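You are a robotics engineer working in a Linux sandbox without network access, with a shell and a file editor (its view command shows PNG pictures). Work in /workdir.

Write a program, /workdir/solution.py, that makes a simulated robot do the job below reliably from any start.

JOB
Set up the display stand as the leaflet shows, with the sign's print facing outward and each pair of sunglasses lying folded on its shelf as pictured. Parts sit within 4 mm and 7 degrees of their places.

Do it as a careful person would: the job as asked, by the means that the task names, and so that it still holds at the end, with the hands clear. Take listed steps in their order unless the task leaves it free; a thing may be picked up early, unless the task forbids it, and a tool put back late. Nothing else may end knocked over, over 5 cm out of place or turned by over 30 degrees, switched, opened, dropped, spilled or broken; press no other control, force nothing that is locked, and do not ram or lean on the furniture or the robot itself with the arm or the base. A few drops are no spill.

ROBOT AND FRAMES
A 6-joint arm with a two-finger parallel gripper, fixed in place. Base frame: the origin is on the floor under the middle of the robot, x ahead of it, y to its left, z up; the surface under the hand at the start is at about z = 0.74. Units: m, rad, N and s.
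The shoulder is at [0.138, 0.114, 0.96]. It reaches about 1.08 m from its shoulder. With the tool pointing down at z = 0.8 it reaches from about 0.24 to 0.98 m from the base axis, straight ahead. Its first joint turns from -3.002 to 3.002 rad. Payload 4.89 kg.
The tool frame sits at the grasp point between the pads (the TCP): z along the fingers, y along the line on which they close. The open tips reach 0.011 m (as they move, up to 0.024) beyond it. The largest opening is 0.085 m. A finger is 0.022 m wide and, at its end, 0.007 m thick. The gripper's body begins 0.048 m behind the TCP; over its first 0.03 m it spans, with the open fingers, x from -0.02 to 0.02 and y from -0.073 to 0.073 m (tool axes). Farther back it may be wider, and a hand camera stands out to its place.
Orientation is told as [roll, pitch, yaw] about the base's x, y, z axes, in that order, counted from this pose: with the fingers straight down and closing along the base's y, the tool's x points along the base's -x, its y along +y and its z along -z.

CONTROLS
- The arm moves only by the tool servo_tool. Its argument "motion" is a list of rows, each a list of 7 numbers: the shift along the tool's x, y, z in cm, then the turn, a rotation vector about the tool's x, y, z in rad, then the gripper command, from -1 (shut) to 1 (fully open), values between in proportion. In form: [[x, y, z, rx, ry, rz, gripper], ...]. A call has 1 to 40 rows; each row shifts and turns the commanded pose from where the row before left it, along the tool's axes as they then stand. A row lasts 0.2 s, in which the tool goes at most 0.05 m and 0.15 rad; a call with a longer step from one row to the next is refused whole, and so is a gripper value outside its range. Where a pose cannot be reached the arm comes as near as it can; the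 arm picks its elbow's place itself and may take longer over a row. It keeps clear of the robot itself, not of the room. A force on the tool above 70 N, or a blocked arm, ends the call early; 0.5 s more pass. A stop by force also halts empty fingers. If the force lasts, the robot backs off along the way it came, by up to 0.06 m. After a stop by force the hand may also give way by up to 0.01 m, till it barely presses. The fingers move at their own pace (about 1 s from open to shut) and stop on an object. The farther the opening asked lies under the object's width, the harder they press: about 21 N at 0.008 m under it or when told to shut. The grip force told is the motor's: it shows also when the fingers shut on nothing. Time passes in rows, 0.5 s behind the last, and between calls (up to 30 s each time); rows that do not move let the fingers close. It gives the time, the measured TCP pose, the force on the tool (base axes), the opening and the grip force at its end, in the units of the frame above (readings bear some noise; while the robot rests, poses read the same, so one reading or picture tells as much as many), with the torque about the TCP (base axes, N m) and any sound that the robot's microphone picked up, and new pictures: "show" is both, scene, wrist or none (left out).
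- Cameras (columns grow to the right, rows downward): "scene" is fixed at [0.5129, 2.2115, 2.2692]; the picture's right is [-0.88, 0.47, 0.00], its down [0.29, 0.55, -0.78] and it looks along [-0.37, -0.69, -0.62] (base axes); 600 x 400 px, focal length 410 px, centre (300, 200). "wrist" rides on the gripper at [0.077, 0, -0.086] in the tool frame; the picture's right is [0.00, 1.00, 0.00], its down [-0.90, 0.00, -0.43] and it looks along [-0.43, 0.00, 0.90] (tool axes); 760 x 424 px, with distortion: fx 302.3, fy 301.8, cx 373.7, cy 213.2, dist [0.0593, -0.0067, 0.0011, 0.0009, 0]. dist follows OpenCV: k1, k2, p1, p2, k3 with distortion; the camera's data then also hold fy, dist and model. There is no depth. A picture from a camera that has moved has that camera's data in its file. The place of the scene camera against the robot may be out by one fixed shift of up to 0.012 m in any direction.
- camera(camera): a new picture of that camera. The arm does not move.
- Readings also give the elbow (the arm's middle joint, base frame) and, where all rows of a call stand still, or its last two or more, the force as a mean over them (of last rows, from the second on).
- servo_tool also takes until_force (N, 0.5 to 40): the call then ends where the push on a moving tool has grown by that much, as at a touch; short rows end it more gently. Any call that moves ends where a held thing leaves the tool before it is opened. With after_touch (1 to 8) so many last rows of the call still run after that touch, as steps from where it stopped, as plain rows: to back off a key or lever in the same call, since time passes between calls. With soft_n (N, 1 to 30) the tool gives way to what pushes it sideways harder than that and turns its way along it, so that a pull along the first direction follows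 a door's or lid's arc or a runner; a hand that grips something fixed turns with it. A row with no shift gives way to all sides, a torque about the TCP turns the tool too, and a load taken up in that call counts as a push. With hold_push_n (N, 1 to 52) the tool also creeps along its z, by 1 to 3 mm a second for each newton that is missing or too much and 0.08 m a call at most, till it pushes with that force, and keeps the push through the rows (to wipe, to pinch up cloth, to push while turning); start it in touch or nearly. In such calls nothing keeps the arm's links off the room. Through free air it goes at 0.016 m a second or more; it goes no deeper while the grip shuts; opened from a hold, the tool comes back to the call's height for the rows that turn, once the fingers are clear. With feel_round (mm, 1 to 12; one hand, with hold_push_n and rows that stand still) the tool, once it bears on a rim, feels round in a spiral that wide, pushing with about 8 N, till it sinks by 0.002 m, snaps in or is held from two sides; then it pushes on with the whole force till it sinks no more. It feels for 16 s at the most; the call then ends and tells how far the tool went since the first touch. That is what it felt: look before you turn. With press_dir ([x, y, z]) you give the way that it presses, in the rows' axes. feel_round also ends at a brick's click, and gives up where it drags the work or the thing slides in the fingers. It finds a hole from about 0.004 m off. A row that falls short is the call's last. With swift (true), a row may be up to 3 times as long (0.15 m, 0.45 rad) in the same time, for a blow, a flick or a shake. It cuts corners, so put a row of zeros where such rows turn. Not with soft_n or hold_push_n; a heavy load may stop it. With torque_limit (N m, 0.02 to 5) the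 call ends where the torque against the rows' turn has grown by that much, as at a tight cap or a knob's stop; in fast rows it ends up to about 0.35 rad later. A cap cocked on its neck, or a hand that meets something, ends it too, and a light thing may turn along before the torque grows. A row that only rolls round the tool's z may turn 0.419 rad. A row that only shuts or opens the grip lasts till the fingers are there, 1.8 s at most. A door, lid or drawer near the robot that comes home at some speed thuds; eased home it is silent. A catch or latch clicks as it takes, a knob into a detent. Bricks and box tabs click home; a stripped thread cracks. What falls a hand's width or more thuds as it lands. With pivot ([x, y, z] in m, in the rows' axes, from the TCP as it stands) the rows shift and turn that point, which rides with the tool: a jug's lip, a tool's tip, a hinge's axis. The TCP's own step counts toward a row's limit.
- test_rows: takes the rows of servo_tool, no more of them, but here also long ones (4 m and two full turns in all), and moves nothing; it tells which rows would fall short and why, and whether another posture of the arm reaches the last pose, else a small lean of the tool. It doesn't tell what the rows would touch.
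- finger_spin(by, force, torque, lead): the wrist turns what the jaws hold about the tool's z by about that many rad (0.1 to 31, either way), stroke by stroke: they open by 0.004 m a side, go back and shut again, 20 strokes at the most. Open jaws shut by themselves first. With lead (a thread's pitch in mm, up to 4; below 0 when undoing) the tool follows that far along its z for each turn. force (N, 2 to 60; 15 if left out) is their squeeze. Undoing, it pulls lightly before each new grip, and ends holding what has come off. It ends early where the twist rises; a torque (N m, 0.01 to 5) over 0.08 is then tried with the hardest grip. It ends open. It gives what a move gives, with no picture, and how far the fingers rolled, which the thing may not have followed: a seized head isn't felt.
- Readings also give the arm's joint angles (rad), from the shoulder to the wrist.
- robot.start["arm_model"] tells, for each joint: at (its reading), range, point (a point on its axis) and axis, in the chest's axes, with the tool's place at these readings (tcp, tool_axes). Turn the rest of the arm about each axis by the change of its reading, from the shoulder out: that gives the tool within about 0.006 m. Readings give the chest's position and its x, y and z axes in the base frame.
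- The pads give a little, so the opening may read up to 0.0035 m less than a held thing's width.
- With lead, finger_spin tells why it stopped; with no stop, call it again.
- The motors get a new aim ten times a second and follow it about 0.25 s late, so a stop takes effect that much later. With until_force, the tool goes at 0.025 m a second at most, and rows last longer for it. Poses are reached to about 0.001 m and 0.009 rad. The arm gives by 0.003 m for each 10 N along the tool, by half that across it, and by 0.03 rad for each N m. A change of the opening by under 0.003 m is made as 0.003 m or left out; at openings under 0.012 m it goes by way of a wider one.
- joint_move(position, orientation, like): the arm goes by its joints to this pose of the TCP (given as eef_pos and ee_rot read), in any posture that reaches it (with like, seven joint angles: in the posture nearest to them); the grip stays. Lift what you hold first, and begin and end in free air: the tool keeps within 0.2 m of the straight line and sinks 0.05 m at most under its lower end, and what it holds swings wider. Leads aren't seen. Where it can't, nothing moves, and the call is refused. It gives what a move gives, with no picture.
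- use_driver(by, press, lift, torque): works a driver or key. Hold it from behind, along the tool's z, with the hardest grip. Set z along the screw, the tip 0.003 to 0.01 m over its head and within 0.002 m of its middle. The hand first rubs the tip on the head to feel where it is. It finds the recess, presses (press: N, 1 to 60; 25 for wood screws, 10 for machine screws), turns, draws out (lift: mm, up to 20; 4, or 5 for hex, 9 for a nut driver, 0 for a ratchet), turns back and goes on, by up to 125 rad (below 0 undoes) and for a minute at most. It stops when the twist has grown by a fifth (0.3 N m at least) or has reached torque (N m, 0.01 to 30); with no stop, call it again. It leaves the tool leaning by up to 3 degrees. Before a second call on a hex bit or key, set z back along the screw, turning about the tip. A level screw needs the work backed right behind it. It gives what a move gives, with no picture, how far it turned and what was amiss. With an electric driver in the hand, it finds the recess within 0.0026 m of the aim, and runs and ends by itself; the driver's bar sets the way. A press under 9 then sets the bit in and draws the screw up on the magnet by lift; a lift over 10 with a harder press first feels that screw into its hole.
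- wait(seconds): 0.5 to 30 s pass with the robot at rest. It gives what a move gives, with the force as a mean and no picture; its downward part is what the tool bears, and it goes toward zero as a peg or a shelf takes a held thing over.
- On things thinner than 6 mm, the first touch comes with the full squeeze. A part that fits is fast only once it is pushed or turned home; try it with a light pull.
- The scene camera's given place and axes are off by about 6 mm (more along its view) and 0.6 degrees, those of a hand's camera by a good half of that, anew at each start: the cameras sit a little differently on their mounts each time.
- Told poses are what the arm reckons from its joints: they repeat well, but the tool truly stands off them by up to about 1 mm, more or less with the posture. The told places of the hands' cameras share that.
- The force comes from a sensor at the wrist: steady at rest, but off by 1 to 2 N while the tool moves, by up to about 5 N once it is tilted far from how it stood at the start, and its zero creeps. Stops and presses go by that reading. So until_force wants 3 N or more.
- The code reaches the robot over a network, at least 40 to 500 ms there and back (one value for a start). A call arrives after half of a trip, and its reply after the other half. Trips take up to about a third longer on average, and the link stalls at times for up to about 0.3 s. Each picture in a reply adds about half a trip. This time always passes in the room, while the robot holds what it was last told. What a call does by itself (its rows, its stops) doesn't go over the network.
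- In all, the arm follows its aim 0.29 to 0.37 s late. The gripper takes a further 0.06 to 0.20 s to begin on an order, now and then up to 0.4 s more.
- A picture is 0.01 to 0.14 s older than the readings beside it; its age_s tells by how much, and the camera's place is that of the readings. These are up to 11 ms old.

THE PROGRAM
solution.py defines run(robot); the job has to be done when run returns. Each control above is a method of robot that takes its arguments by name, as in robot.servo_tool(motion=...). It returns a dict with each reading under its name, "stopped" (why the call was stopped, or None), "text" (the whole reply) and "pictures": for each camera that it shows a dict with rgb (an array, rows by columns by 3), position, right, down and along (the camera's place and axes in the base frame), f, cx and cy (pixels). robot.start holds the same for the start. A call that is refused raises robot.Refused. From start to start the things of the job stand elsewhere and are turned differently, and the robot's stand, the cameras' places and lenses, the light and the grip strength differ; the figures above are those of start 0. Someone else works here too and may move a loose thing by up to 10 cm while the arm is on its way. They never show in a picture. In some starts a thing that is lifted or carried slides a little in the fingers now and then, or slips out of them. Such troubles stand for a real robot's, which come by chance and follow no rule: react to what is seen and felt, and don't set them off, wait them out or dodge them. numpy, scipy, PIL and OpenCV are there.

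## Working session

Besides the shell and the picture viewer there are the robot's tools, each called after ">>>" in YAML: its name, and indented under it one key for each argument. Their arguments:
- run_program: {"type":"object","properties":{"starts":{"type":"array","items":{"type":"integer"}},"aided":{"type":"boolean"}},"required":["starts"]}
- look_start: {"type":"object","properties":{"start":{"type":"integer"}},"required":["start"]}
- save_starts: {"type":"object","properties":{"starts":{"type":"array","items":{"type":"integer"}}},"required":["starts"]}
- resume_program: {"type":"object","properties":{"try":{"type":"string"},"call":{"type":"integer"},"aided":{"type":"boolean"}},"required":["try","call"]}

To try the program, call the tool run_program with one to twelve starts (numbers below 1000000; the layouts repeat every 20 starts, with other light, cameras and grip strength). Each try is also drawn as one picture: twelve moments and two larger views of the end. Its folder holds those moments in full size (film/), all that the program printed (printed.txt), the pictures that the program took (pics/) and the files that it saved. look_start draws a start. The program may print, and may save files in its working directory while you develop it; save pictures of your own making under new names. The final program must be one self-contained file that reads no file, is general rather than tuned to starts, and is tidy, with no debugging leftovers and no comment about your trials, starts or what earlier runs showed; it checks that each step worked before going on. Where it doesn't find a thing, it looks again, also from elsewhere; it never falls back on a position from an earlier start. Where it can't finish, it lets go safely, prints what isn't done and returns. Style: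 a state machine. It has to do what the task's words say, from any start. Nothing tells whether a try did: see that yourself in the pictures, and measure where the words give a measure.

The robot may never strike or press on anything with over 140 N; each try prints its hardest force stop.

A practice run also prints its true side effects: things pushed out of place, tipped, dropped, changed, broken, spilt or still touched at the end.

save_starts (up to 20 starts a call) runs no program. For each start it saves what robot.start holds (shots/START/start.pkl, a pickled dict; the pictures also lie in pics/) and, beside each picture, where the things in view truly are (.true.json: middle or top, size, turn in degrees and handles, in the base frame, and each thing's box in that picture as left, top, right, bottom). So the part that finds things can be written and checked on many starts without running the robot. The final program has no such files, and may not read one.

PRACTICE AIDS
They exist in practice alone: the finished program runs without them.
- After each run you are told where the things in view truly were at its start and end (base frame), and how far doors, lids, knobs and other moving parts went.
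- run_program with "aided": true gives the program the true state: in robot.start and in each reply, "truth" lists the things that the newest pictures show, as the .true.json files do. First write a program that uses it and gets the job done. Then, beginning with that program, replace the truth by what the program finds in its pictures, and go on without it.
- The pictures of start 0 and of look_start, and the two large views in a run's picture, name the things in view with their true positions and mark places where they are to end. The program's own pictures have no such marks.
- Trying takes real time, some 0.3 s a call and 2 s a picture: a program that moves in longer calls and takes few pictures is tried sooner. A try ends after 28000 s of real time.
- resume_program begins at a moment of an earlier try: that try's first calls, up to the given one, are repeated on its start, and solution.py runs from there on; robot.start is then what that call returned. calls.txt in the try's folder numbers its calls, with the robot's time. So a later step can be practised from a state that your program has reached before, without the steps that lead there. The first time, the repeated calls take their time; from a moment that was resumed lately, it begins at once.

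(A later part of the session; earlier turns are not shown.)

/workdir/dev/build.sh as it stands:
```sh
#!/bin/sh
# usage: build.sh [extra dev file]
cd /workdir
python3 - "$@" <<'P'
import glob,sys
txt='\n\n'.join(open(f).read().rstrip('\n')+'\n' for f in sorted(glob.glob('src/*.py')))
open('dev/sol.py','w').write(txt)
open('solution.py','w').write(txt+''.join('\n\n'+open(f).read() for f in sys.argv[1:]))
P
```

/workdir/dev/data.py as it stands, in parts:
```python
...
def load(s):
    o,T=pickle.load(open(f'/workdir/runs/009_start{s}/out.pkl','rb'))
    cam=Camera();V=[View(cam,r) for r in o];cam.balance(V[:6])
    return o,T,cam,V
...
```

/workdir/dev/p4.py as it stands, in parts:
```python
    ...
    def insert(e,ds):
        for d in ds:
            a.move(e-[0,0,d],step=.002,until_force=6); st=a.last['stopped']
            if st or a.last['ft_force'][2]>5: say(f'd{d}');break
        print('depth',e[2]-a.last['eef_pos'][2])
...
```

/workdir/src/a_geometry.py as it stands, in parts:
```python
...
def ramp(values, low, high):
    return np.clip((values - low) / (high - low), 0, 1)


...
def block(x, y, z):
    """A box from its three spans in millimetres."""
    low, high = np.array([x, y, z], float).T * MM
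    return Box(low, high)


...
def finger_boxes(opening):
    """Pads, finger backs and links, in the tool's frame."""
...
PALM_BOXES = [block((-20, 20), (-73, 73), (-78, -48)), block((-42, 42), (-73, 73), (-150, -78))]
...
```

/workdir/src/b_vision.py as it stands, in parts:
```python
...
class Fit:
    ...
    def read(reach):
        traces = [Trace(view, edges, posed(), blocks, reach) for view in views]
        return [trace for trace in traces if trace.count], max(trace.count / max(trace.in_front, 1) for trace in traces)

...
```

```bash
cd /workdir && cat src/a_geometry.py && cat src/b_vision.py
```

```text
"""Sets up the sunglasses display stand as its leaflet shows."""
import cv2
import numpy as np
from scipy.optimize import least_squares
from scipy.spatial.transform import Rotation

MM = 0.001
DEG = np.pi / 180
UP = np.array([0.0, 0.0, 1.0])


# ---------------------------------------------------------------- geometry

def turn(x=0.0, y=0.0, z=0.0):
    """Rotation matrix of a rotation vector."""
    return Rotation.from_rotvec([x, y, z]).as_matrix()


def rotvec(rot):
    return Rotation.from_matrix(rot).as_rotvec()


def frame(pos=(0, 0, 0), rot=None):
    pose = np.eye(4)
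    pose[:3, 3] = pos
    if rot is not None:
        pose[:3, :3] = rot
    return pose


def inverse(pose):
    return frame(-pose[:3, :3].T @ pose[:3, 3], pose[:3, :3].T)


def carry(pose, points):
    """Points of a frame, seen from outside it."""
    return np.asarray(points, float) @ pose[:3, :3].T + pose[:3, 3]


def shifted(pose, by):
    return frame(pose[:3, 3] + by, pose[:3, :3])


def wrap(angle):
    return (angle + np.pi) % (2 * np.pi) - np.pi


def unit(vectors):
    return vectors / np.maximum(np.linalg.norm(vectors, axis=-1, keepdims=True), 1e-12)


def heading(vector):
    return np.arctan2(vector[1], vector[0])


def gap(a, b):
    """Distance and angle between two poses."""
    return np.linalg.norm(a[:3, 3] - b[:3, 3]), np.linalg.norm(rotvec(a[:3, :3].T @ b[:3, :3]))


def ramp(values, low, high):
    return np.clip((values - low) / (high - low), 0, 1)


class Box:
    """A block between two corners, given in the axes of a pose."""

    def __init__(self, low, high, pose=None):
        self.low, self.high = np.minimum(low, high).astype(float), np.maximum(low, high).astype(float)
        self.pose = np.eye(4) if pose is None else pose

    def at(self, pose):
        return Box(self.low, self.high, pose @ self.pose)

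    def grown(self, by):
        return Box(self.low - by, self.high + by, self.pose)

    def corners(self):
        picks = np.array([[i & 1, i >> 1 & 1, i >> 2] for i in range(8)])
        return carry(self.pose, self.low + picks * (self.high - self.low))

    def skin(self, step):
        """Points on the faces."""
        counts = np.ceil((self.high - self.low) / step).astype(int) + 1
        index = np.indices(counts).reshape(3, -1).T
        index = index[((index == 0) | (index == counts - 1)).any(1)]
        return carry(self.pose, self.low + index / (counts - 1) * (self.high - self.low))

    def distance(self, points):
        """Distance of points from the block, below zero inside it."""
        local = carry(inverse(self.pose), points)
        out = np.maximum(self.low - local, local - self.high)
        return np.linalg.norm(np.maximum(out, 0), axis=-1) + np.minimum(out.max(-1), 0)

    def hides(self, eye, points):
        """Whether the block stands between the eye and each point."""
        back = inverse(self.pose)
        start = carry(back, eye)
        way = carry(back, points) - start
        way[np.abs(way) < 1e-9] = 1e-9
        a, b = (self.low - start) / way, (self.high - start) / way
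        enter, leave = np.minimum(a, b).max(-1), np.maximum(a, b).min(-1)
        return (enter < leave) & (enter < 1) & (leave > 0)


def block(x, y, z):
    """A box from its three spans in millimetres."""
    low, high = np.array([x, y, z], float).T * MM
    return Box(low, high)


# ---------------------------------------------------------------- the hand

MAX_OPENING = 0.085
FINGERS_DOWN = np.diag([-1.0, 1.0, -1.0])
CAMERA_MOUNT = frame([0.0768, 0, -0.086], turn(y=-25.43 * DEG) @ turn(z=np.pi / 2))


def tool_pose(reply):
    return frame(reply["eef_pos"], Rotation.from_euler("xyz", reply["ee_rot"]).as_matrix() @ FINGERS_DOWN)


def tip_reach(opening):
    """How far the fingertips stand beyond the tool's frame; the fingers swing on links."""
    return np.sqrt(0.05715 ** 2 - (opening / 2 - 0.0054) ** 2) - 0.0325


def finger_boxes(opening):
    """Pads, finger backs and links, in the tool's frame."""
    tip, pad = tip_reach(opening) / MM, opening / 2 / MM
    boxes = []
    for side in (1, -1):
        boxes += [block((-11, 11), (side * pad, side * (pad + 8)), (tip - 38, tip)),
                  block((-8, 8), (side * pad, side * (pad + 15)), (tip - 38, tip - 7)),
                  block((-15, 15), (side * (pad + 1), side * (pad + 24)), (tip - 52, tip - 30)),
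                  block((-20, 20), (side * 4, side * max(pad + 28, 48)), (-48, tip - 42))]
    return boxes


PALM_BOXES = [block((-20, 20), (-73, 73), (-78, -48)), block((-42, 42), (-73, 73), (-150, -78))]
CAMERA_BOX = block((40, 105), (-50, 50), (-135, -70))
# ---------------------------------------------------------------- pictures

class Camera:
    """What is learnt about the hand's camera: its seat on the hand and its colour cast."""

    def __init__(self):
        self.mount = CAMERA_MOUNT
        self.cast = np.zeros(2)

    def balance(self, views):
        """Takes the table top, the commonest near-grey that is not warm, as neutral."""
        tint = np.concatenate([view.tint()[::4, ::4][view.img[::4, ::4].min(2) > 60] for view in views])
        counts, edges = np.histogramdd(tint, bins=40, range=[(-0.3, 0.1), (-0.25, 0.2)])
        peak = np.unravel_index(cv2.GaussianBlur(counts, (0, 0), 1.5).argmax(), counts.shape)
        self.cast = np.array([(edge[i] + edge[i + 1]) / 2 for edge, i in zip(edges, peak)])
        for view in views:
            view.cues.clear()


class View:
    """A picture of the hand's camera with the pose that it was taken from."""

    def __init__(self, camera, reply):
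        picture = reply["pictures"]["wrist"]
        self.camera = camera
        self.tool = tool_pose(reply)
        self.img = cv2.GaussianBlur(np.asarray(picture["rgb"], np.float32), (0, 0), 0.7)
        self.focal = np.array([picture["f"], picture.get("fy", picture["f"])])
        self.centre = np.array([picture["cx"], picture["cy"]])
        self.dist = np.array(picture.get("dist", np.zeros(5)), float)
        self.size = np.array(self.img.shape[1::-1])
        self.opening = min(reply["grip_width"], MAX_OPENING)
        self.hand = [box.at(self.tool) for box in finger_boxes(self.opening) + PALM_BOXES[:1]]
        self.cues = {}

    @property
    def eye(self):
        return carry(self.tool, self.camera.mount[:3, 3])

    def project(self, points, mount=None):
        local = carry(inverse(self.tool @ (self.camera.mount if mount is None else mount)), points)
        depth = np.maximum(local[..., 2], 1e-3)
        x, y = np.clip(local[..., 0] / depth, -2, 2), np.clip(local[..., 1] / depth, -2, 2)
        k1, k2, p1, p2, k3 = self.dist
        r2 = x * x + y * y
        gain = 1 + r2 * (k1 + r2 * (k2 + r2 * k3))
        bent = [x * gain + 2 * p1 * x * y + p2 * (r2 + 2 * x * x), y * gain + p1 * (r2 + 2 * y * y) + 2 * p2 * x * y]
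        return np.stack(bent, -1) * self.focal + self.centre

    def sees(self, points, blocks=()):
        """Whether each point lies in the picture and behind neither the hand nor one of the blocks."""
        pixels = self.project(points)
        seen = ((pixels > 4) & (pixels < self.size - 5)).all(-1)
        for box in [box.grown(0.7 * MM) for box in self.hand] + list(blocks):
            seen &= ~box.hides(self.eye, points)
        return seen

    @staticmethod
    def sample(image, pixels):
        pixels = pixels.astype(np.float32)
        return cv2.remap(image, pixels[..., 0], pixels[..., 1], cv2.INTER_LINEAR)

    def tint(self):
        logs = np.log(self.img + 6)
        return logs[..., [0, 2]] - logs[..., 1:2]

    def cue(self, name):
        """How much each pixel looks like the named stuff, from 0 to 1; "not ..." gives the rest."""
        if name.startswith("not "):
            return 1 - self.cue(name[4:])
        if not self.cues:
            self._find_cues()
        return self.cues[name]

    def _find_cues(self):
        red, blue = np.moveaxis(self.tint() - self.camera.cast, 2, 0)
        grey = self.img.mean(2)
        table = (np.abs(red) < 0.04) & (np.abs(blue) < 0.06) & (grey > 60) & (grey < 200)
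        light = grey / (np.median(grey[table]) if table.mean() > 0.03 else 125)
        brightest = self.img.max(2) / (np.median(grey[table]) if table.mean() > 0.03 else 125)
        free = np.ones(grey.shape, np.uint8)
        for box in self.hand:
            outline = self.project(box.grown(1.5 * MM).skin(0.02)).astype(np.int32)
            cv2.fillConvexPoly(free, cv2.convexHull(outline), 0)
        cues = {
            "free": free,
            "dark": ramp(brightest, 0.62, 0.42),
            "white": ramp(light, 1.1, 1.3) * ramp(blue, -0.2, -0.1),
            "walnut": ramp(red, 0.12, 0.2) * ramp(light, 1.25, 1.05) * ramp(blue, -0.8, -0.6),
            "yellow": ramp(blue, -0.55, -0.85) * ramp(red, 0.0, 0.1),
            "pink": ramp(red, 0.2, 0.32) * ramp(blue + 0.2 * red, 0.05, 0.15) * ramp(brightest, 0.6, 0.8),
            "teal": ramp(red, -0.2, -0.45),
        }
        self.cues = {name: cue.astype(np.float32) for name, cue in cues.items()}


# ---------------------------------------------------------------- fitting outlines

class Edges:
    """Points on a thing's edges, each with the edge's way, the faces that meet there and its contrast.

    Shade is 1 where the thing is the brighter side, -1 where it is the darker, 0 where it may be either.
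    An outline edge counts only where the thing ends against the background.
    """

    FIELDS = ("points", "ways", "faces", "others", "shades", "outline")

    def __init__(self, points, ways, faces, others, shades=0, outline=False):
        self.points = np.asarray(points, float)
        self.ways, self.faces, self.others = (
            np.broadcast_to(np.asarray(v, float), self.points.shape) for v in (ways, faces, others))
        self.shades, self.outline = (np.broadcast_to(v, len(self.points)) for v in (shades, outline))

    def __add__(self, other):
        return Edges(*(np.concatenate([getattr(self, f), getattr(other, f)]) for f in self.FIELDS))

    def only(self, keep):
        return Edges(*(getattr(self, f)[keep] for f in self.FIELDS))


class Trace:
    """The contrast that one view shows across each visible edge point of a posed thing."""

    STEP = 0.5

    def __init__(self, view, edges, pose, blocks, reach):
        rot = pose[:3, :3]
        points = carry(pose, edges.points)
        sight = unit(view.eye - points)
        first, second = ((sight * (normals @ rot.T)).sum(1) for normals in (edges.faces, edges.others))
        keep = np.where(edges.outline, first * second < 0, first > 0.1)
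        keep &= np.abs((sight * (edges.ways @ rot.T)).sum(1)) < 0.985
        self.in_front = int(keep.sum())
        keep[keep] = view.sees(points[keep], blocks)
        self.view, self.edges, self.points = view, edges.only(keep), points[keep]
        self.count = len(self.points)
        if not self.count:
            return
        self.pixels = view.project(self.points)
        along = unit(view.project(self.points + self.edges.ways @ rot.T * 1e-4) - self.pixels)
        outward = np.where(self.edges.outline[:, None], self.edges.faces + self.edges.others, self.edges.others)
        outward = view.project(self.points + outward @ rot.T * 1e-4) - self.pixels
        self.across = along[:, ::-1] * [1, -1]
        self.across *= np.where((self.across * outward).sum(1) < 0, -1, 1)[:, None]
        self._read(along, reach)

    def _read(self, along, reach):
        steps = np.arange(-reach - 1, reach + 1.01, self.STEP)
        line = self.pixels[:, None] + steps[:, None] * self.across[:, None]
        colour = np.mean([self.view.sample(self.view.img, line + k * along[:, None]) for k in (-1.5, 0, 1.5)], 0)
        drop = colour[:, :-2] - colour[:, 2:]
        size = np.linalg.norm(drop, axis=2) / np.sqrt(3)
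        wrong = self.edges.shades[:, None] * drop.sum(2) < 0
        size = np.where(wrong, 0, size)
        strongest = cv2.dilate(size, np.ones((1, 13), np.uint8))
        self.steps = steps[1:-1]
        self.contrast = ramp(size, 1.5, 9) * (size / (strongest + 1e-6)) ** 2
        before, after = np.roll(size, 1, 1), np.roll(size, -1, 1)
        peaks = (size > before) & (size >= after)
        peaks[:, [0, -1]] = False
        self.peak_weight = self.contrast * peaks
        self.peak_at = self.steps + self.STEP * peaks * (after - before) / (2 * (2 * size - before - after) + 1e-9)

    def slopes(self, moves):
        """Pixels across each edge for each of the given moves of the points."""
        return np.stack([((self.view.project(self.points + move * 1e-4) - self.pixels) * self.across).sum(1)
                         for move in moves], 1) / 1e-4

    def match(self, expected, width):
        """The offset of the likeliest edge near each expected offset, and how far to trust it."""
        odds = self.peak_weight * np.exp(-0.5 * ((self.peak_at - expected[:, None]) / width) ** 2)
        total = odds.sum(1)
        return (odds * self.peak_at).sum(1) / (total + 1e-9), total / (total + 0.25)

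    def hits(self):
        return (self.peak_weight * (np.abs(self.peak_at) < 1.2)).max(1) > 0.3


class Fit:
    """A pose with the share of its edges that the pictures confirm, and the share that they show."""

    def __init__(self, pose, quality=0.0, shown=0.0, spread=None):
        self.pose, self.quality, self.shown, self.spread = pose, quality, shown, spread


def best_shift(traces, slopes, rng):
    """Searches the moves, in units of their leeway, for the one that lays most edges on contrast."""
    contrast = np.concatenate([trace.contrast for trace in traces]).astype(np.float32)
    steps, rows = traces[0].steps, np.arange(len(contrast))
    mean, spread = np.zeros(slopes.shape[1]), np.eye(slopes.shape[1])
    for blur in (4, 3, 2, 1.5, 1):
        smooth = cv2.GaussianBlur(contrast, (25, 1), blur)
        tries = rng.multivariate_normal(mean, spread, 500)
        tries[0] = mean
        index = np.clip(np.rint((tries @ slopes.T - steps[0]) / Trace.STEP), 0, len(steps) - 1).astype(int)
        scores = smooth[rows, index].mean(1) * np.exp(-0.015 * (tries ** 2).sum(1))
        elite = tries[np.argsort(-scores)[:20]]
        mean = elite[:5].mean(0)
        spread = np.atleast_2d(np.cov(elite.T)) * 1.5 + 1e-4 * np.eye(len(mean))
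    return mean


def fit_pose(edges, pose, views, leeway, blocks=(), axes=np.eye(3), about=None):
    """Moves a pose, within a leeway (three shifts, three turns, in the given axes), onto the pictures' edges."""
    leeway = np.asarray(leeway, float)
    free = np.nonzero(leeway)[0]
    about = pose[:3, 3] if about is None else about
    rng = np.random.default_rng(0)
    state, spread = np.zeros(len(free)), np.zeros(6)

    def posed():
        step = np.zeros(6)
        step[free] = state * leeway[free]
        return frame(about + axes @ step[:3], turn(*axes @ step[3:])) @ frame(-about) @ pose

    def read(reach):
        traces = [Trace(view, edges, posed(), blocks, reach) for view in views]
        return [trace for trace in traces if trace.count], max(trace.count / max(trace.in_front, 1) for trace in traces)

    for widths, reach in (((), 30), ((2, 1.5, 1, 1), 8), ((1, 0.8, 0.7, 0.7), 5)):
        traces, _ = read(reach)
        if sum(trace.count for trace in traces) < 12:
            return Fit(pose)
        slopes = [trace.slopes([axes[:, i] if i < 3 else np.cross(axes[:, i - 3], trace.points - about)
                                for i in free]) * leeway[free] for trace in traces]
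        every = np.concatenate(slopes)
        step = np.zeros(len(free)) if widths else best_shift(traces, every, rng)
        for width in widths:
            found, trust = np.concatenate([trace.match(s @ step, width) for trace, s in zip(traces, slopes)], 1)
            weighted = every.T * trust * min(1, 40 / len(every))
            stiffness = weighted @ every / 0.25 + np.eye(len(free))
            step = np.linalg.solve(stiffness, weighted @ found / 0.25 - state)
            spread[free] = np.sqrt(np.diag(np.linalg.inv(stiffness))) * leeway[free]
        state = state + step
    traces, shown = read(5)
    if not traces:
        return Fit(pose)
    return Fit(posed(), np.concatenate([trace.hits() for trace in traces]).mean(), shown, spread)


def calibrate(camera, edges, views, poses):
    """Finds the camera's seat from views of one level thing, each with its own fit; gives the thing's Fit."""
    start, first = camera.mount, poses[0]
    state = np.zeros(10)
    doubt = np.repeat([8 * MM, 0.8 * DEG], 3)

    def unpack(x):
        return start @ frame(x[:3], turn(*x[3:6])), frame(first[:3, 3] + x[6:9], turn(z=x[9]) @ first[:3, :3])

    for width in (1.5, 1.5, 1, 0.7):
        traces = [trace for trace in (Trace(v, edges, p, (), 6) for v, p in zip(views, poses)) if trace.count]
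        matches = [trace.match(np.zeros(trace.count), width) for trace in traces]

        def misses(x):
            mount, pose = unpack(x)
            return np.concatenate([x[:6] / doubt] + [
                np.sqrt(trust) * (((t.view.project(carry(pose, t.edges.points), mount) - t.pixels) * t.across).sum(1)
                                  - found) for t, (found, trust) in zip(traces, matches)])

        state = least_squares(misses, state, x_scale=1e-3, loss="soft_l1").x
        camera.mount, pose = unpack(state)
        poses = [pose] * len(views)
    traces = [Trace(view, edges, pose, (), 5) for view in views]
    return Fit(pose, min(trace.hits().mean() for trace in traces if trace.count), 1.0)


# ---------------------------------------------------------------- searching for things

class Chart:
    """A patch of the room seen from above: the views' cues, laid onto level planes."""

    def __init__(self, views, middle, radius, cell):
        self.views, self.cell = views, cell
        self.pad = int(0.17 / cell)
        self.size = 2 * int(radius / cell) + 1
        steps = (np.arange(self.size + 2 * self.pad) - self.size // 2 - self.pad) * cell
        self.xs, self.ys = middle[0] + steps, middle[1] + steps
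        self.pixels, self.layers = {}, {}

    def layer(self, cue, level):
        """The mean cue on the plane at so many cells' height, and where any view shows that plane."""
        if level not in self.pixels:
            x, y = np.meshgrid(self.xs[::4], self.ys[::4], indexing="ij")
            plane = np.stack([x, y, np.full_like(x, level * self.cell)], -1)
            index = np.stack(np.meshgrid(*[np.arange(len(self.xs)) / 4] * 2), -1)
            maps = [View.sample(view.project(plane).astype(np.float32), index) for view in self.views]
            self.pixels[level] = [(m, View.sample(view.cue("free"), m)) for view, m in zip(self.views, maps)]
        if (cue, level) not in self.layers:
            maps = self.pixels[level]
            total = sum(View.sample(view.cue(cue), m) * free for view, (m, free) in zip(self.views, maps))
            seen = sum(free for _, free in maps)
            self.layers[cue, level] = (total + 0.004) / (seen + 0.01)
        return self.layers[cue, level]

    def score(self, marks, pose):
        """For each cell, how well a thing of this height and turn would suit the cues there."""
        result = np.ones((self.size, self.size), np.float32)
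        for cue, points in marks:
            total = np.zeros_like(result)
            spots = carry(pose, points) / self.cell
            for (i, j), level in zip(np.rint(spots[:, :2]).astype(int) + self.pad, np.rint(spots[:, 2] / 2) * 2):
                total += self.layer(cue, level)[i:i + self.size, j:j + self.size]
            result *= total / len(points)
        return result ** (1 / len(marks))

    def search(self, marks, rests, count):
        """The best few places for a thing that lies in one of the given rests: [(score, pose)]."""
        best, which = np.zeros((self.size, self.size), np.float32), np.zeros((self.size, self.size), int)
        for number, rest in enumerate(rests):
            score = self.score(marks, rest)
            which[score > best] = number
            best = np.maximum(best, score)
        found, apart = [], int(0.015 / self.cell)
        for _ in range(count):
            i, j = np.unravel_index(best.argmax(), best.shape)
            place = [self.xs[i + self.pad], self.ys[j + self.pad], 0]
            found.append((float(best[i, j]), shifted(rests[which[i, j]], place)))
            best[max(i - apart, 0):i + apart + 1, max(j - apart, 0):j + apart + 1] = 0
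        return found
```

```bash
cd /workdir && cat dev/lib0.py && cat dev/data.py && ls runs
```

```text
import numpy as np, cv2, pickle, json
from scipy.spatial.transform import Rotation as Rot
R0=np.diag([-1.,1.,-1.])
CAM_P=np.array([0.077,0,-0.086]); CAM_ALONG=np.array([-0.4305,0,0.9026])
def rot_of(rpy): return Rot.from_euler('xyz',rpy).as_matrix()@R0
def rpy_of(R): return Rot.from_matrix(R@R0).as_euler('xyz')
def down(yaw,pitch=0.): return rot_of([0,pitch,yaw])
def wrap(a): return (a+np.pi)%(2*np.pi)-np.pi
def pan(p):
    r=np.hypot(p[0]-0.06,p[1]); return np.arctan2(p[1],p[0]-0.06)-np.arcsin(min(1,0.134/r))
class Arm:
    def __init__(s,robot):
        s.r=robot; s.last=robot.start; s.g=s.last['grip_width']/0.085*2-1 if s.last['finger_force']<5 else -1; s.g=min(s.g,1.0)
        s.sync()
    def sync(s):
        s.p=np.array(s.last['eef_pos']); s.R=rot_of(s.last['ee_rot'])
    def rows(s,p,R,step=0.045,turn=0.14):
        e0=rpy_of(s.R); e1=rpy_of(R); q=s.last['joint angles']
        m=q[0]-q[6]; e0[2]=m+wrap(e0[2]-m); m=pan(p); e1[2]=m+wrap(e1[2]-m)
        n=max(1,int(np.ceil(max(np.linalg.norm(p-s.p)/step,np.linalg.norm(e1-e0)/turn))))
        out=[];Rc=s.R.copy()
        for i in range(n):
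            d=Rc.T@((p-s.p)/n); Rn=rot_of(e0+(e1-e0)*(i+1)/n)
            out.append([*(d*100),*Rot.from_matrix(Rc.T@Rn).as_rotvec(),s.g]); Rc=Rn
        return [[float(v) for v in r] for r in out]
    def move(s,p,R=None,step=0.045,show=None,**kw):
        p=np.array(p,float); R=s.R if R is None else R
        rows=s.rows(p,R,step)
        while rows:
            k=dict(kw)
            if show and len(rows)<=40: k['show']=show
            s.last=s.r.servo_tool(motion=rows[:40],**k); rows=rows[40:]
            if s.last['stopped']: print('STOP',s.last['stopped']);break
        s.p,s.R=p,R
        if s.last['stopped'] or 'out of reach' in s.last['text']: s.sync()
        if 'out of reach' in s.last['text']: print(s.last['text'])
        return s.last
    def grip(s,w,n=1):
        s.g=float(np.clip(w/0.085*2-1,-1,1))
        s.last=s.r.servo_tool(motion=[[0,0,0,0,0,0,s.g]]*n); return s.last
import pickle,sys
from sol import *
STARTS=(8,15,12,4,103,122,139,153)
def load(s):
    o,T=pickle.load(open(f'/workdir/runs/009_start{s}/out.pkl','rb'))
    cam=Camera();V=[View(cam,r) for r in o];cam.balance(V[:6])
    return o,T,cam,V
def tpose(t): return frame(t['centre'],turn(z=t['yaw']*DEG))
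002_start1
003_start1
004_start1
005_start1
006_start1
007_start1
008_start1
009_start103
009_start12
009_start122
009_start139
009_start15
009_start153
009_start4
009_start8
```

```bash
cd /workdir && cat dev/p6.py && cat > dev/mont.py <<'E'
import sys,cv2,numpy as np
def mont(ims,cols,name,scale=1.0):
    ims=[cv2.resize(np.asarray(i).astype(np.uint8),None,fx=scale,fy=scale,interpolation=cv2.INTER_AREA if scale<1 else cv2.INTER_CUBIC) for i in ims]
    h=max(i.shape[0] for i in ims);w=max(i.shape[1] for i in ims)
    rows=(len(ims)+cols-1)//cols
    M=np.zeros((rows*h,cols*w,3),np.uint8)
    for k,i in enumerate(ims):
        if i.ndim==2:i=np.dstack([i]*3)
        M[k//cols*h:k//cols*h+i.shape[0],k%cols*w:k%cols*w+i.shape[1]]=i
    cv2.imwrite(name,M[...,::-1])
E
python3 - <<'E'
import sys;sys.path.insert(0,'dev')
from data import *
from mont import mont
o,T,cam,V=load(8)
print([r.get('tag') for r in o]); print(T)
mont([r['pictures']['wrist']['rgb'] for r in o],4,'dev/a.png',0.6)
E
```

```text
def run(robot):
    a=Arm(robot); out=[]; T={}
    def note(r):
        for t in r.get('truth',[]):
            k=t['name']
            if 'shelf' in k:
                near=[n for n in T if 'shelf' in n and np.linalg.norm(np.array(T[n]['centre'])-t['centre'])<.03]
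                k=near[0] if near else k+str(len(T))
            T[k]=t
    def snap(tag):
        a.last=robot.servo_tool(motion=[[0,0,0,0,0,0,a.g]],show='wrist'); out.append(dict(a.last,tag=tag)); note(a.last)
    def look(t,d,yw,tl,tag):
        R=down(yw,np.radians(25.5)-tl)
        cam=np.array(t)-R@CAM_ALONG*d
        a.move(cam-R@CAM_P,R);snap(tag)
    note(robot.start); out.append(dict(robot.start,tag='start'))
    B=np.array(T['walnut display base']['centre'])+[0,0,.014]; az=np.arctan2(B[1],B[0])
    a.move([*a.p[:2],1.1])
    for d in(-40,-20,0,20,40):
        y=az+np.radians(d); look([.67*np.cos(y),.67*np.sin(y),.74],.476,y,np.radians(15),'survey')
    for d,tl,ds in((0,0,.30),(90,25,.25),(0,30,.22),(-90,25,.25),(-160,10,.25)):
        look(B,ds,az+np.radians(d),np.radians(tl),'calib')
    def near(y,p,n):
        s=2*np.pi/n; m=np.arctan2(p[1],p[0]); return y+np.round((m-y)/s)*s
    for k in sorted(T,key=lambda k:-np.arctan2(T[k]['centre'][1],T[k]['centre'][0])):
        t=T[k]
        if 'size' not in t or not any(w in k for w in('brass','shelf','sunglasses','sign')): continue
        p=np.array([*t['centre'][:2],t['foot_top_z'][1]+.08]); y=near(np.radians(t['yaw']),p,4 if 'brass' in k else 2)
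        a.move([*a.p[:2],.96]); a.move([*p[:2],.96],down(y)); a.move(p); snap(k)
    pickle.dump((out,T),open('out.pkl','wb'))
['start', 'survey', 'survey', 'survey', 'survey', 'survey', 'calib', 'calib', 'calib', 'calib', 'calib', 'short brass post', 'medium brass post', 'white display shelf1', 'tall brass post', 'white display shelf4', 'white display shelf7', 'yellow sunglasses', 'teal sunglasses', 'pink sunglasses', 'black name sign']
{'walnut display base': {'name': 'walnut display base', 'centre': [0.425, -0.319, 0.754], 'size': [0.22, 0.18, 0.028], 'yaw': 52.0, 'tilt': 0, 'foot_top_z': [0.74, 0.768]}, 'white display shelf1': {'name': 'white display shelf', 'centre': [0.58, -0.095, 0.756], 'size': [0.158, 0.048, 0.022], 'yaw': -140.0, 'tilt': 0, 'foot_top_z': [0.745, 0.767]}, 'yellow sunglasses': {'name': 'yellow sunglasses', 'centre': [0.298, -0.594, 0.763], 'size': [0.144, 0.041, 0.021], 'yaw': -134.0, 'tilt': 1, 'foot_top_z': [0.752, 0.774]}, 'medium brass post': {'name': 'medium brass post', 'centre': [0.729, -0.077, 0.787], 'size': [0.012, 0.012, 0.085], 'yaw': -140.0, 'tilt': 0, 'foot_top_z': [0.745, 0.83]}, 'white display shelf4': {'name': 'white display shelf', 'centre': [0.595, -0.175, 0.756], 'size': [0.158, 0.048, 0.022], 'yaw': -134.0, 'tilt': 0, 'foot_top_z': [0.745, 0.767]}, 'teal sunglasses': {'name': 'teal sunglasses', 'centre': [0.24, -0.537, 0.765], 'size': [0.143, 0.043, 0.025], 'yaw': -134.0, 'tilt': 0, 'foot_top_z': [0.752, 0.777]}, 'tall brass post': {'name': 'tall brass post', 'centre': [0.783, -0.14, 0.805], 'size': [0.012, 0.012, 0.12], 'yaw': -140.0, 'tilt': 0, 'foot_top_z': [0.745, 0.865]}, 'white display shelf7': {'name': 'white display shelf', 'centre': [0.688, -0.221, 0.756], 'size': [0.158, 0.048, 0.022], 'yaw': -140.0, 'tilt': 0, 'foot_top_z':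 [0.745, 0.767]}, 'pink sunglasses': {'name': 'pink sunglasses', 'centre': [0.18, -0.478, 0.763], 'size': [0.144, 0.041, 0.021], 'yaw': -134.0, 'tilt': 1, 'foot_top_z': [0.752, 0.774]}, 'black name sign': {'name': 'black name sign', 'centre': [0.154, -0.624, 0.776], 'size': [0.07, 0.005, 0.062], 'yaw': 136.0, 'tilt': 0, 'foot_top_z': [0.745, 0.807]}, 'pink sunglasses inner arm': {'name': 'pink sunglasses inner arm', 'centre': [0.189, -0.483, 0.752], 'handles': [[0.165, -0.508, 0.75]], 'moves': 'turns', 'axis': [0.72, -0.69, 0.0], 'pivot': [0.238, -0.441, 0.755], 'now': -0.0, 'shut_open': [0.0, 86.0]}, 'teal sunglasses inner arm': {'name': 'teal sunglasses inner arm', 'centre': [0.252, -0.538, 0.752], 'handles': [[0.22, -0.566, 0.751]], 'moves': 'turns', 'axis': [0.71, -0.7, 0.0], 'pivot': [0.302, -0.498, 0.754], 'now': -0.0, 'shut_open': [0.0, 86.0]}, 'teal sunglasses outer arm': {'name': 'teal sunglasses outer arm', 'centre': [0.241, -0.549, 0.748], 'handles': [[0.269, -0.516, 0.746]], 'moves': 'turns', 'axis': [-0.71, 0.7, 0.0], 'pivot': [0.203, -0.6, 0.753], 'now': -0.0, 'shut_open': [0.0, 86.0]}, 'sample tray': {'name': 'sample tray', 'centre': [0.219, -0.558, 0.749], 'size': [0.25, 0.27, 0.019], 'yaw': -134.0, 'tilt': 0, 'foot_top_z': [0.74, 0.759]}, 'yellow sunglasses inner arm': {'name': 'yellow sunglasses inner arm', 'centre': [0.308, -0.599, 0.752], 'handles': [[0.283, -0.624, 0.75]], 'moves': 'turns', 'axis': [0.72, -0.69, 0.0], 'pivot': [0.356, -0.557, 0.755], 'now': -0.0, 'shut_open': [0.0, 86.0]}, 'yellow sunglasses outer arm': {'name': 'yellow sunglasses outer arm', 'centre': [0.303, -0.603, 0.748], 'handles': [[0.328, -0.578, 0.746]], 'moves': 'turns', 'axis': [-0.72, 0.69, 0.0], 'pivot': [0.263, -0.653, 0.753], 'now': 0.7, 'shut_open': [0.0, 86.0]}, 'pink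 sunglasses outer arm': {'name': 'pink sunglasses outer arm', 'centre': [0.185, -0.487, 0.748], 'handles': [[0.209, -0.462, 0.746]], 'moves': 'turns', 'axis': [-0.72, 0.69, 0.0], 'pivot': [0.145, -0.537, 0.753], 'now': 0.7, 'shut_open': [0.0, 86.0]}, 'display leaflet': {'name': 'display leaflet', 'centre': [0.636, -0.593, 0.873], 'size': [0.42, 0.193, 0.265], 'yaw': -133.0, 'tilt': 0, 'foot_top_z': [0.74, 1.005]}, 'short brass post': {'name': 'short brass post', 'centre': [0.675, -0.014, 0.77], 'size': [0.012, 0.012, 0.05], 'yaw': -140.0, 'tilt': 0, 'foot_top_z': [0.745, 0.795]}, 'post tray': {'name': 'post tray', 'centre': [0.657, -0.138, 0.751], 'size': [0.25, 0.27, 0.023], 'yaw': -140.0, 'tilt': 0, 'foot_top_z': [0.74, 0.763]}, 'brown sample box right lid wing': {'name': 'brown sample box right lid wing', 'centre': [0.467, -0.346, 0.531], 'handles': [[0.451, -0.345, 0.531]], 'moves': 'turns', 'axis': [0.71, 0.71, 0.0], 'pivot': [0.481, -0.356, 0.531], 'now': 0.0, 'shut_open': [90.0, 0.0]}, 'brown sample box lid': {'name': 'brown sample box lid', 'centre': [0.543, -0.418, 0.531], 'moves': 'turns', 'axis': [-0.71, 0.71, 0.0], 'pivot': [0.592, -0.369, 0.531], 'now': 0.0, 'shut_open': [90.0, 0.0]}, 'brown sample box right side': {'name': 'brown sample box right side', 'centre': [0.595, -0.204, 0.531], 'moves': 'turns', 'axis': [0.71, 0.71, 0.0], 'pivot': [0.611, -0.22, 0.531], 'now': 0.0, 'shut_open': [90.0, 0.0]}, 'brown sample box': {'name': 'brown sample box', 'centre': [0.676, -0.284, 0.531], 'size': [0.183, 0.148, 0.003], 'yaw': 135.0, 'tilt': 0, 'foot_top_z': [0.53, 0.533]}, 'goods tray': {'name': 'goods tray', 'centre': [0.328, -0.632, 0.535], 'size': [0.2, 0.2, 0.011], 'yaw': -135.0, 'tilt': 0, 'foot_top_z': [0.53, 0.541]}}
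```

View /workdir/dev/a.png

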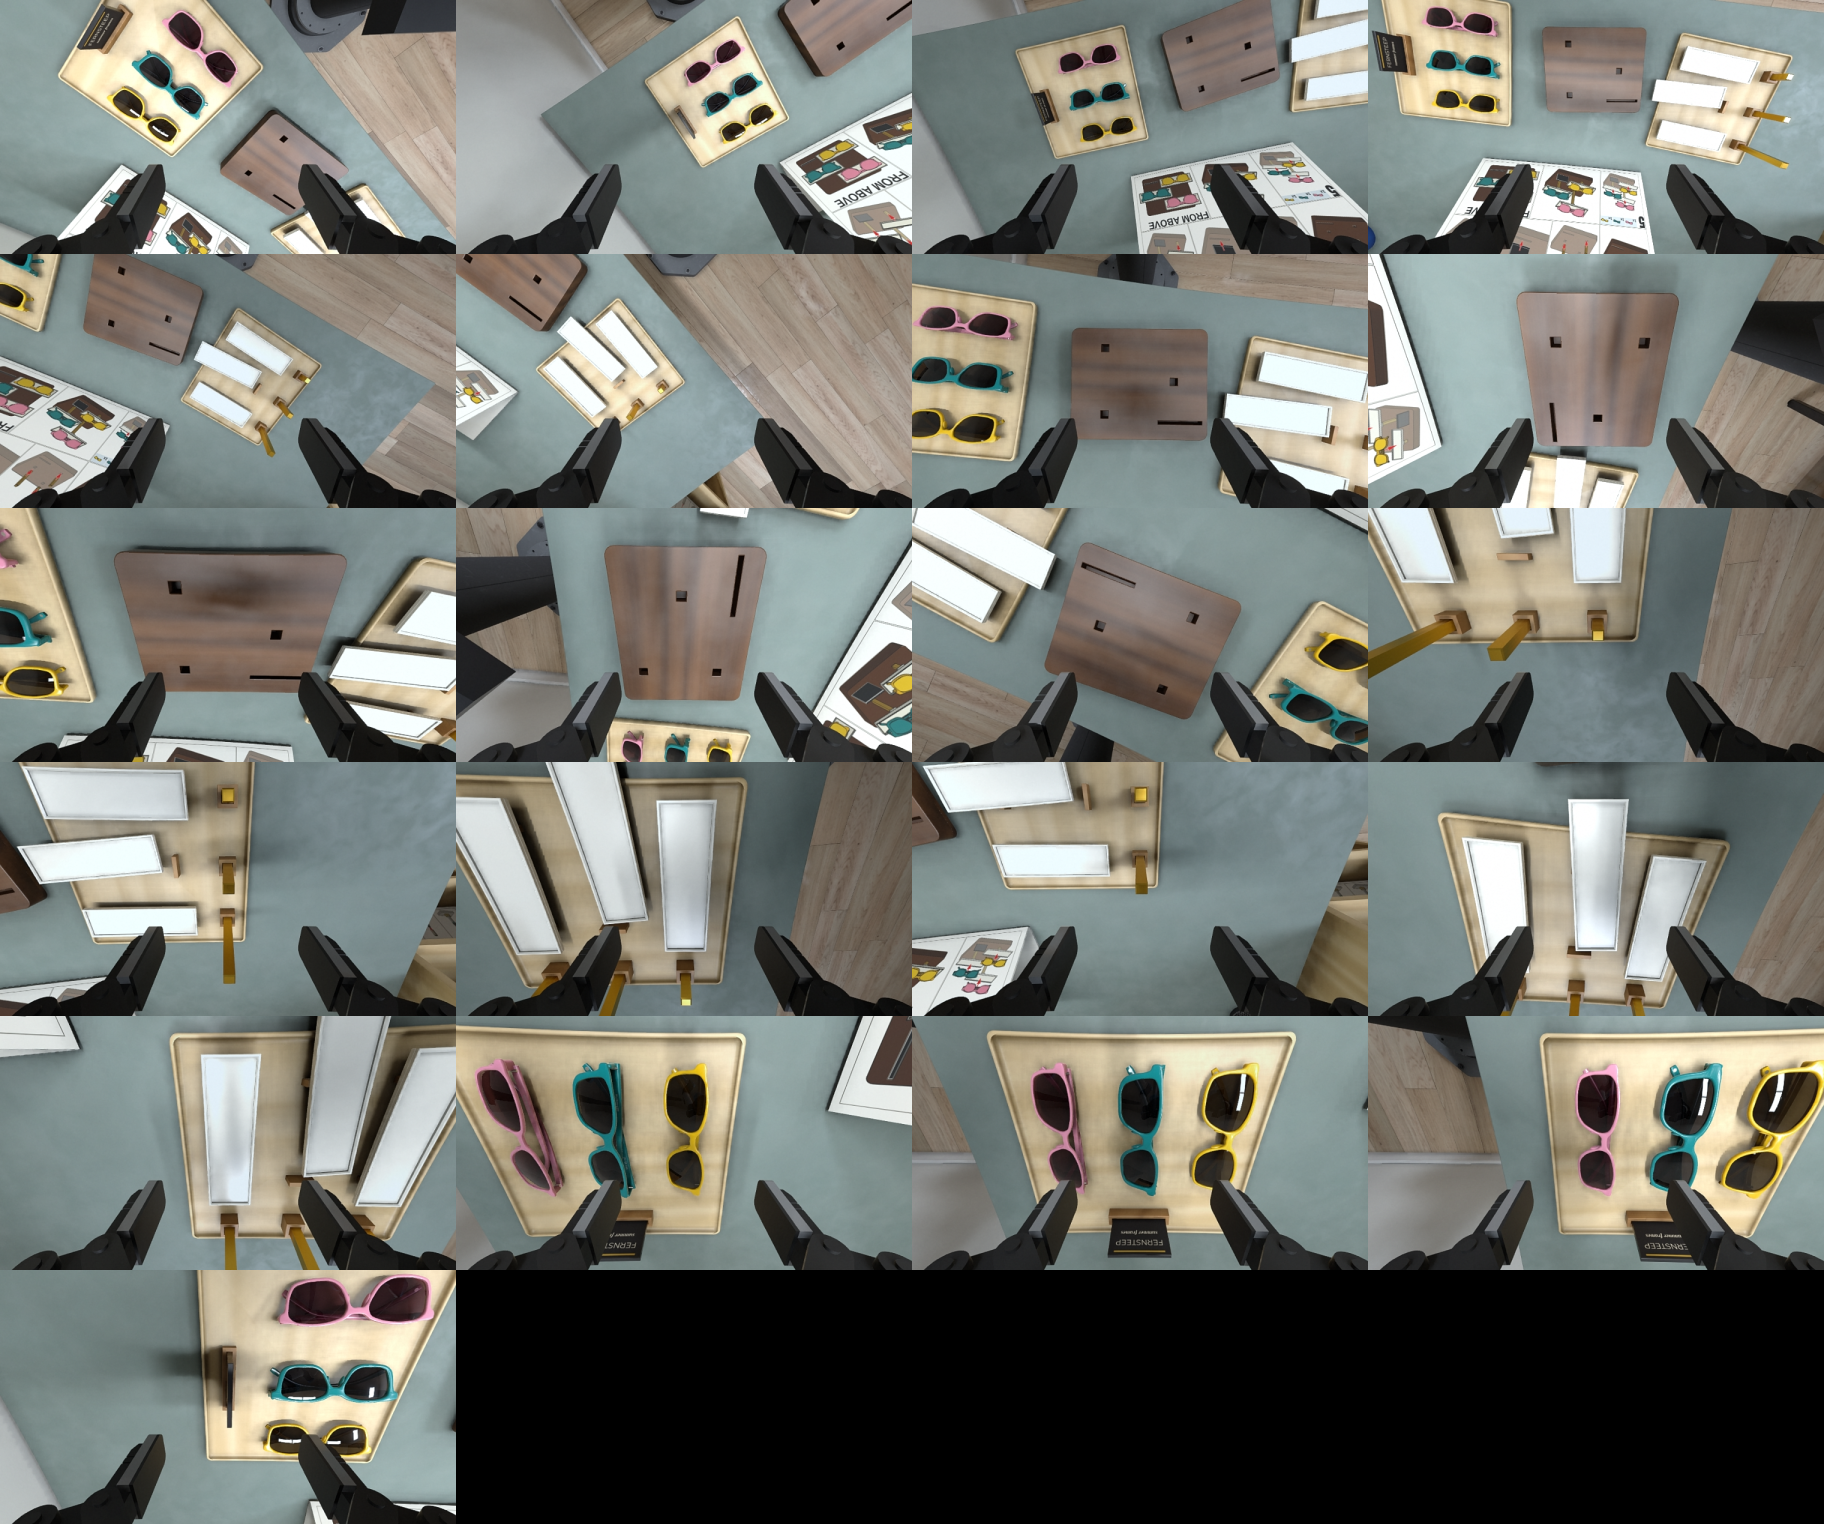

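```bash
cd /workdir && cat dev/t_cues.py && python3 - <<'E'
import re
p='src/a_geometry.py';s=open(p).read()
s=s.replace("""                  block((-20, 20), (side * 4, side * max(pad + 28, 48)), (-48, tip - 42))]""","""                  block((-20, 20), (side * max(pad - 8, 3), side * max(pad + 28, 48)), (-48, tip - 42))]""")
open(p,'w').write(s)
p='src/b_vision.py';s=open(p).read()
s=s.replace("for box in finger_boxes(self.opening) + PALM_BOXES[:1]]","for box in finger_boxes(self.opening)]")
s=s.replace("""        light = grey / (np.median(grey[table]) if table.mean() > 0.03 else 125)
        brightest = self.img.max(2) / (np.median(grey[table]) if table.mean() > 0.03 else 125)
""","""        level = np.percentile(grey[table], 70) if table.mean() > 0.03 else self.camera.level
        light, brightest = grey / level, self.img.max(2) / level
""")
s=s.replace("""ramp(light, 1.1, 1.3) * ramp(blue, -0.2, -0.1)""","""ramp(light, 1.12, 1.28) * ramp(red - blue, 0.23, 0.15)""")
s=s.replace("""        self.cast = np.zeros(2)
""","""        self.cast = np.zeros(2)
        self.level = 135.0
""")
open(p,'w').write(s)
E
dev/build.sh
```

```text
import pickle,sys
from sol import *
rows=[]
for s,idx in ((8,(2,12)),(15,(4,11)),(12,(2,19)),(4,(4,17))):
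    o,T=pickle.load(open(f'runs/009_start{s}/out.pkl','rb'))
    cam=Camera();V=[View(cam,r) for r in o];cam.balance(V[:6]);print(s,cam.cast)
    row=[]
    for i in idx:
        v=V[i];im=np.zeros(v.img.shape)+[0,70,0]
        for n,c in dict(walnut=(140,70,30),dark=(0,0,0),white=(255,255,255),yellow=(255,220,0),pink=(255,100,200),teal=(0,220,220)).items():
            w=v.cue(n)[...,None];im=im*(1-w)+w*np.array(c)
        im[v.cue('free')==0]=im[v.cue('free')==0]*.5+[0,0,110]
        row.append(im)
    rows.append(np.hstack(row))
cv2.imwrite('dev/a.png',np.vstack(rows)[...,::-1].astype('uint8'))
print(CAMERA_MOUNT.round(4))
```

```bash
cd /workdir && python3 dev/t_cues.py
```

```text
8 [-0.115    -0.008125]
15 [-0.115    -0.041875]
12 [-0.075    -0.098125]
4 [-0.025    -0.053125]
[[ 0.     -0.9031 -0.4294  0.0768]
 [ 1.      0.      0.      0.    ]
 [ 0.     -0.4294  0.9031 -0.086 ]
 [ 0.      0.      0.      1.    ]]
```

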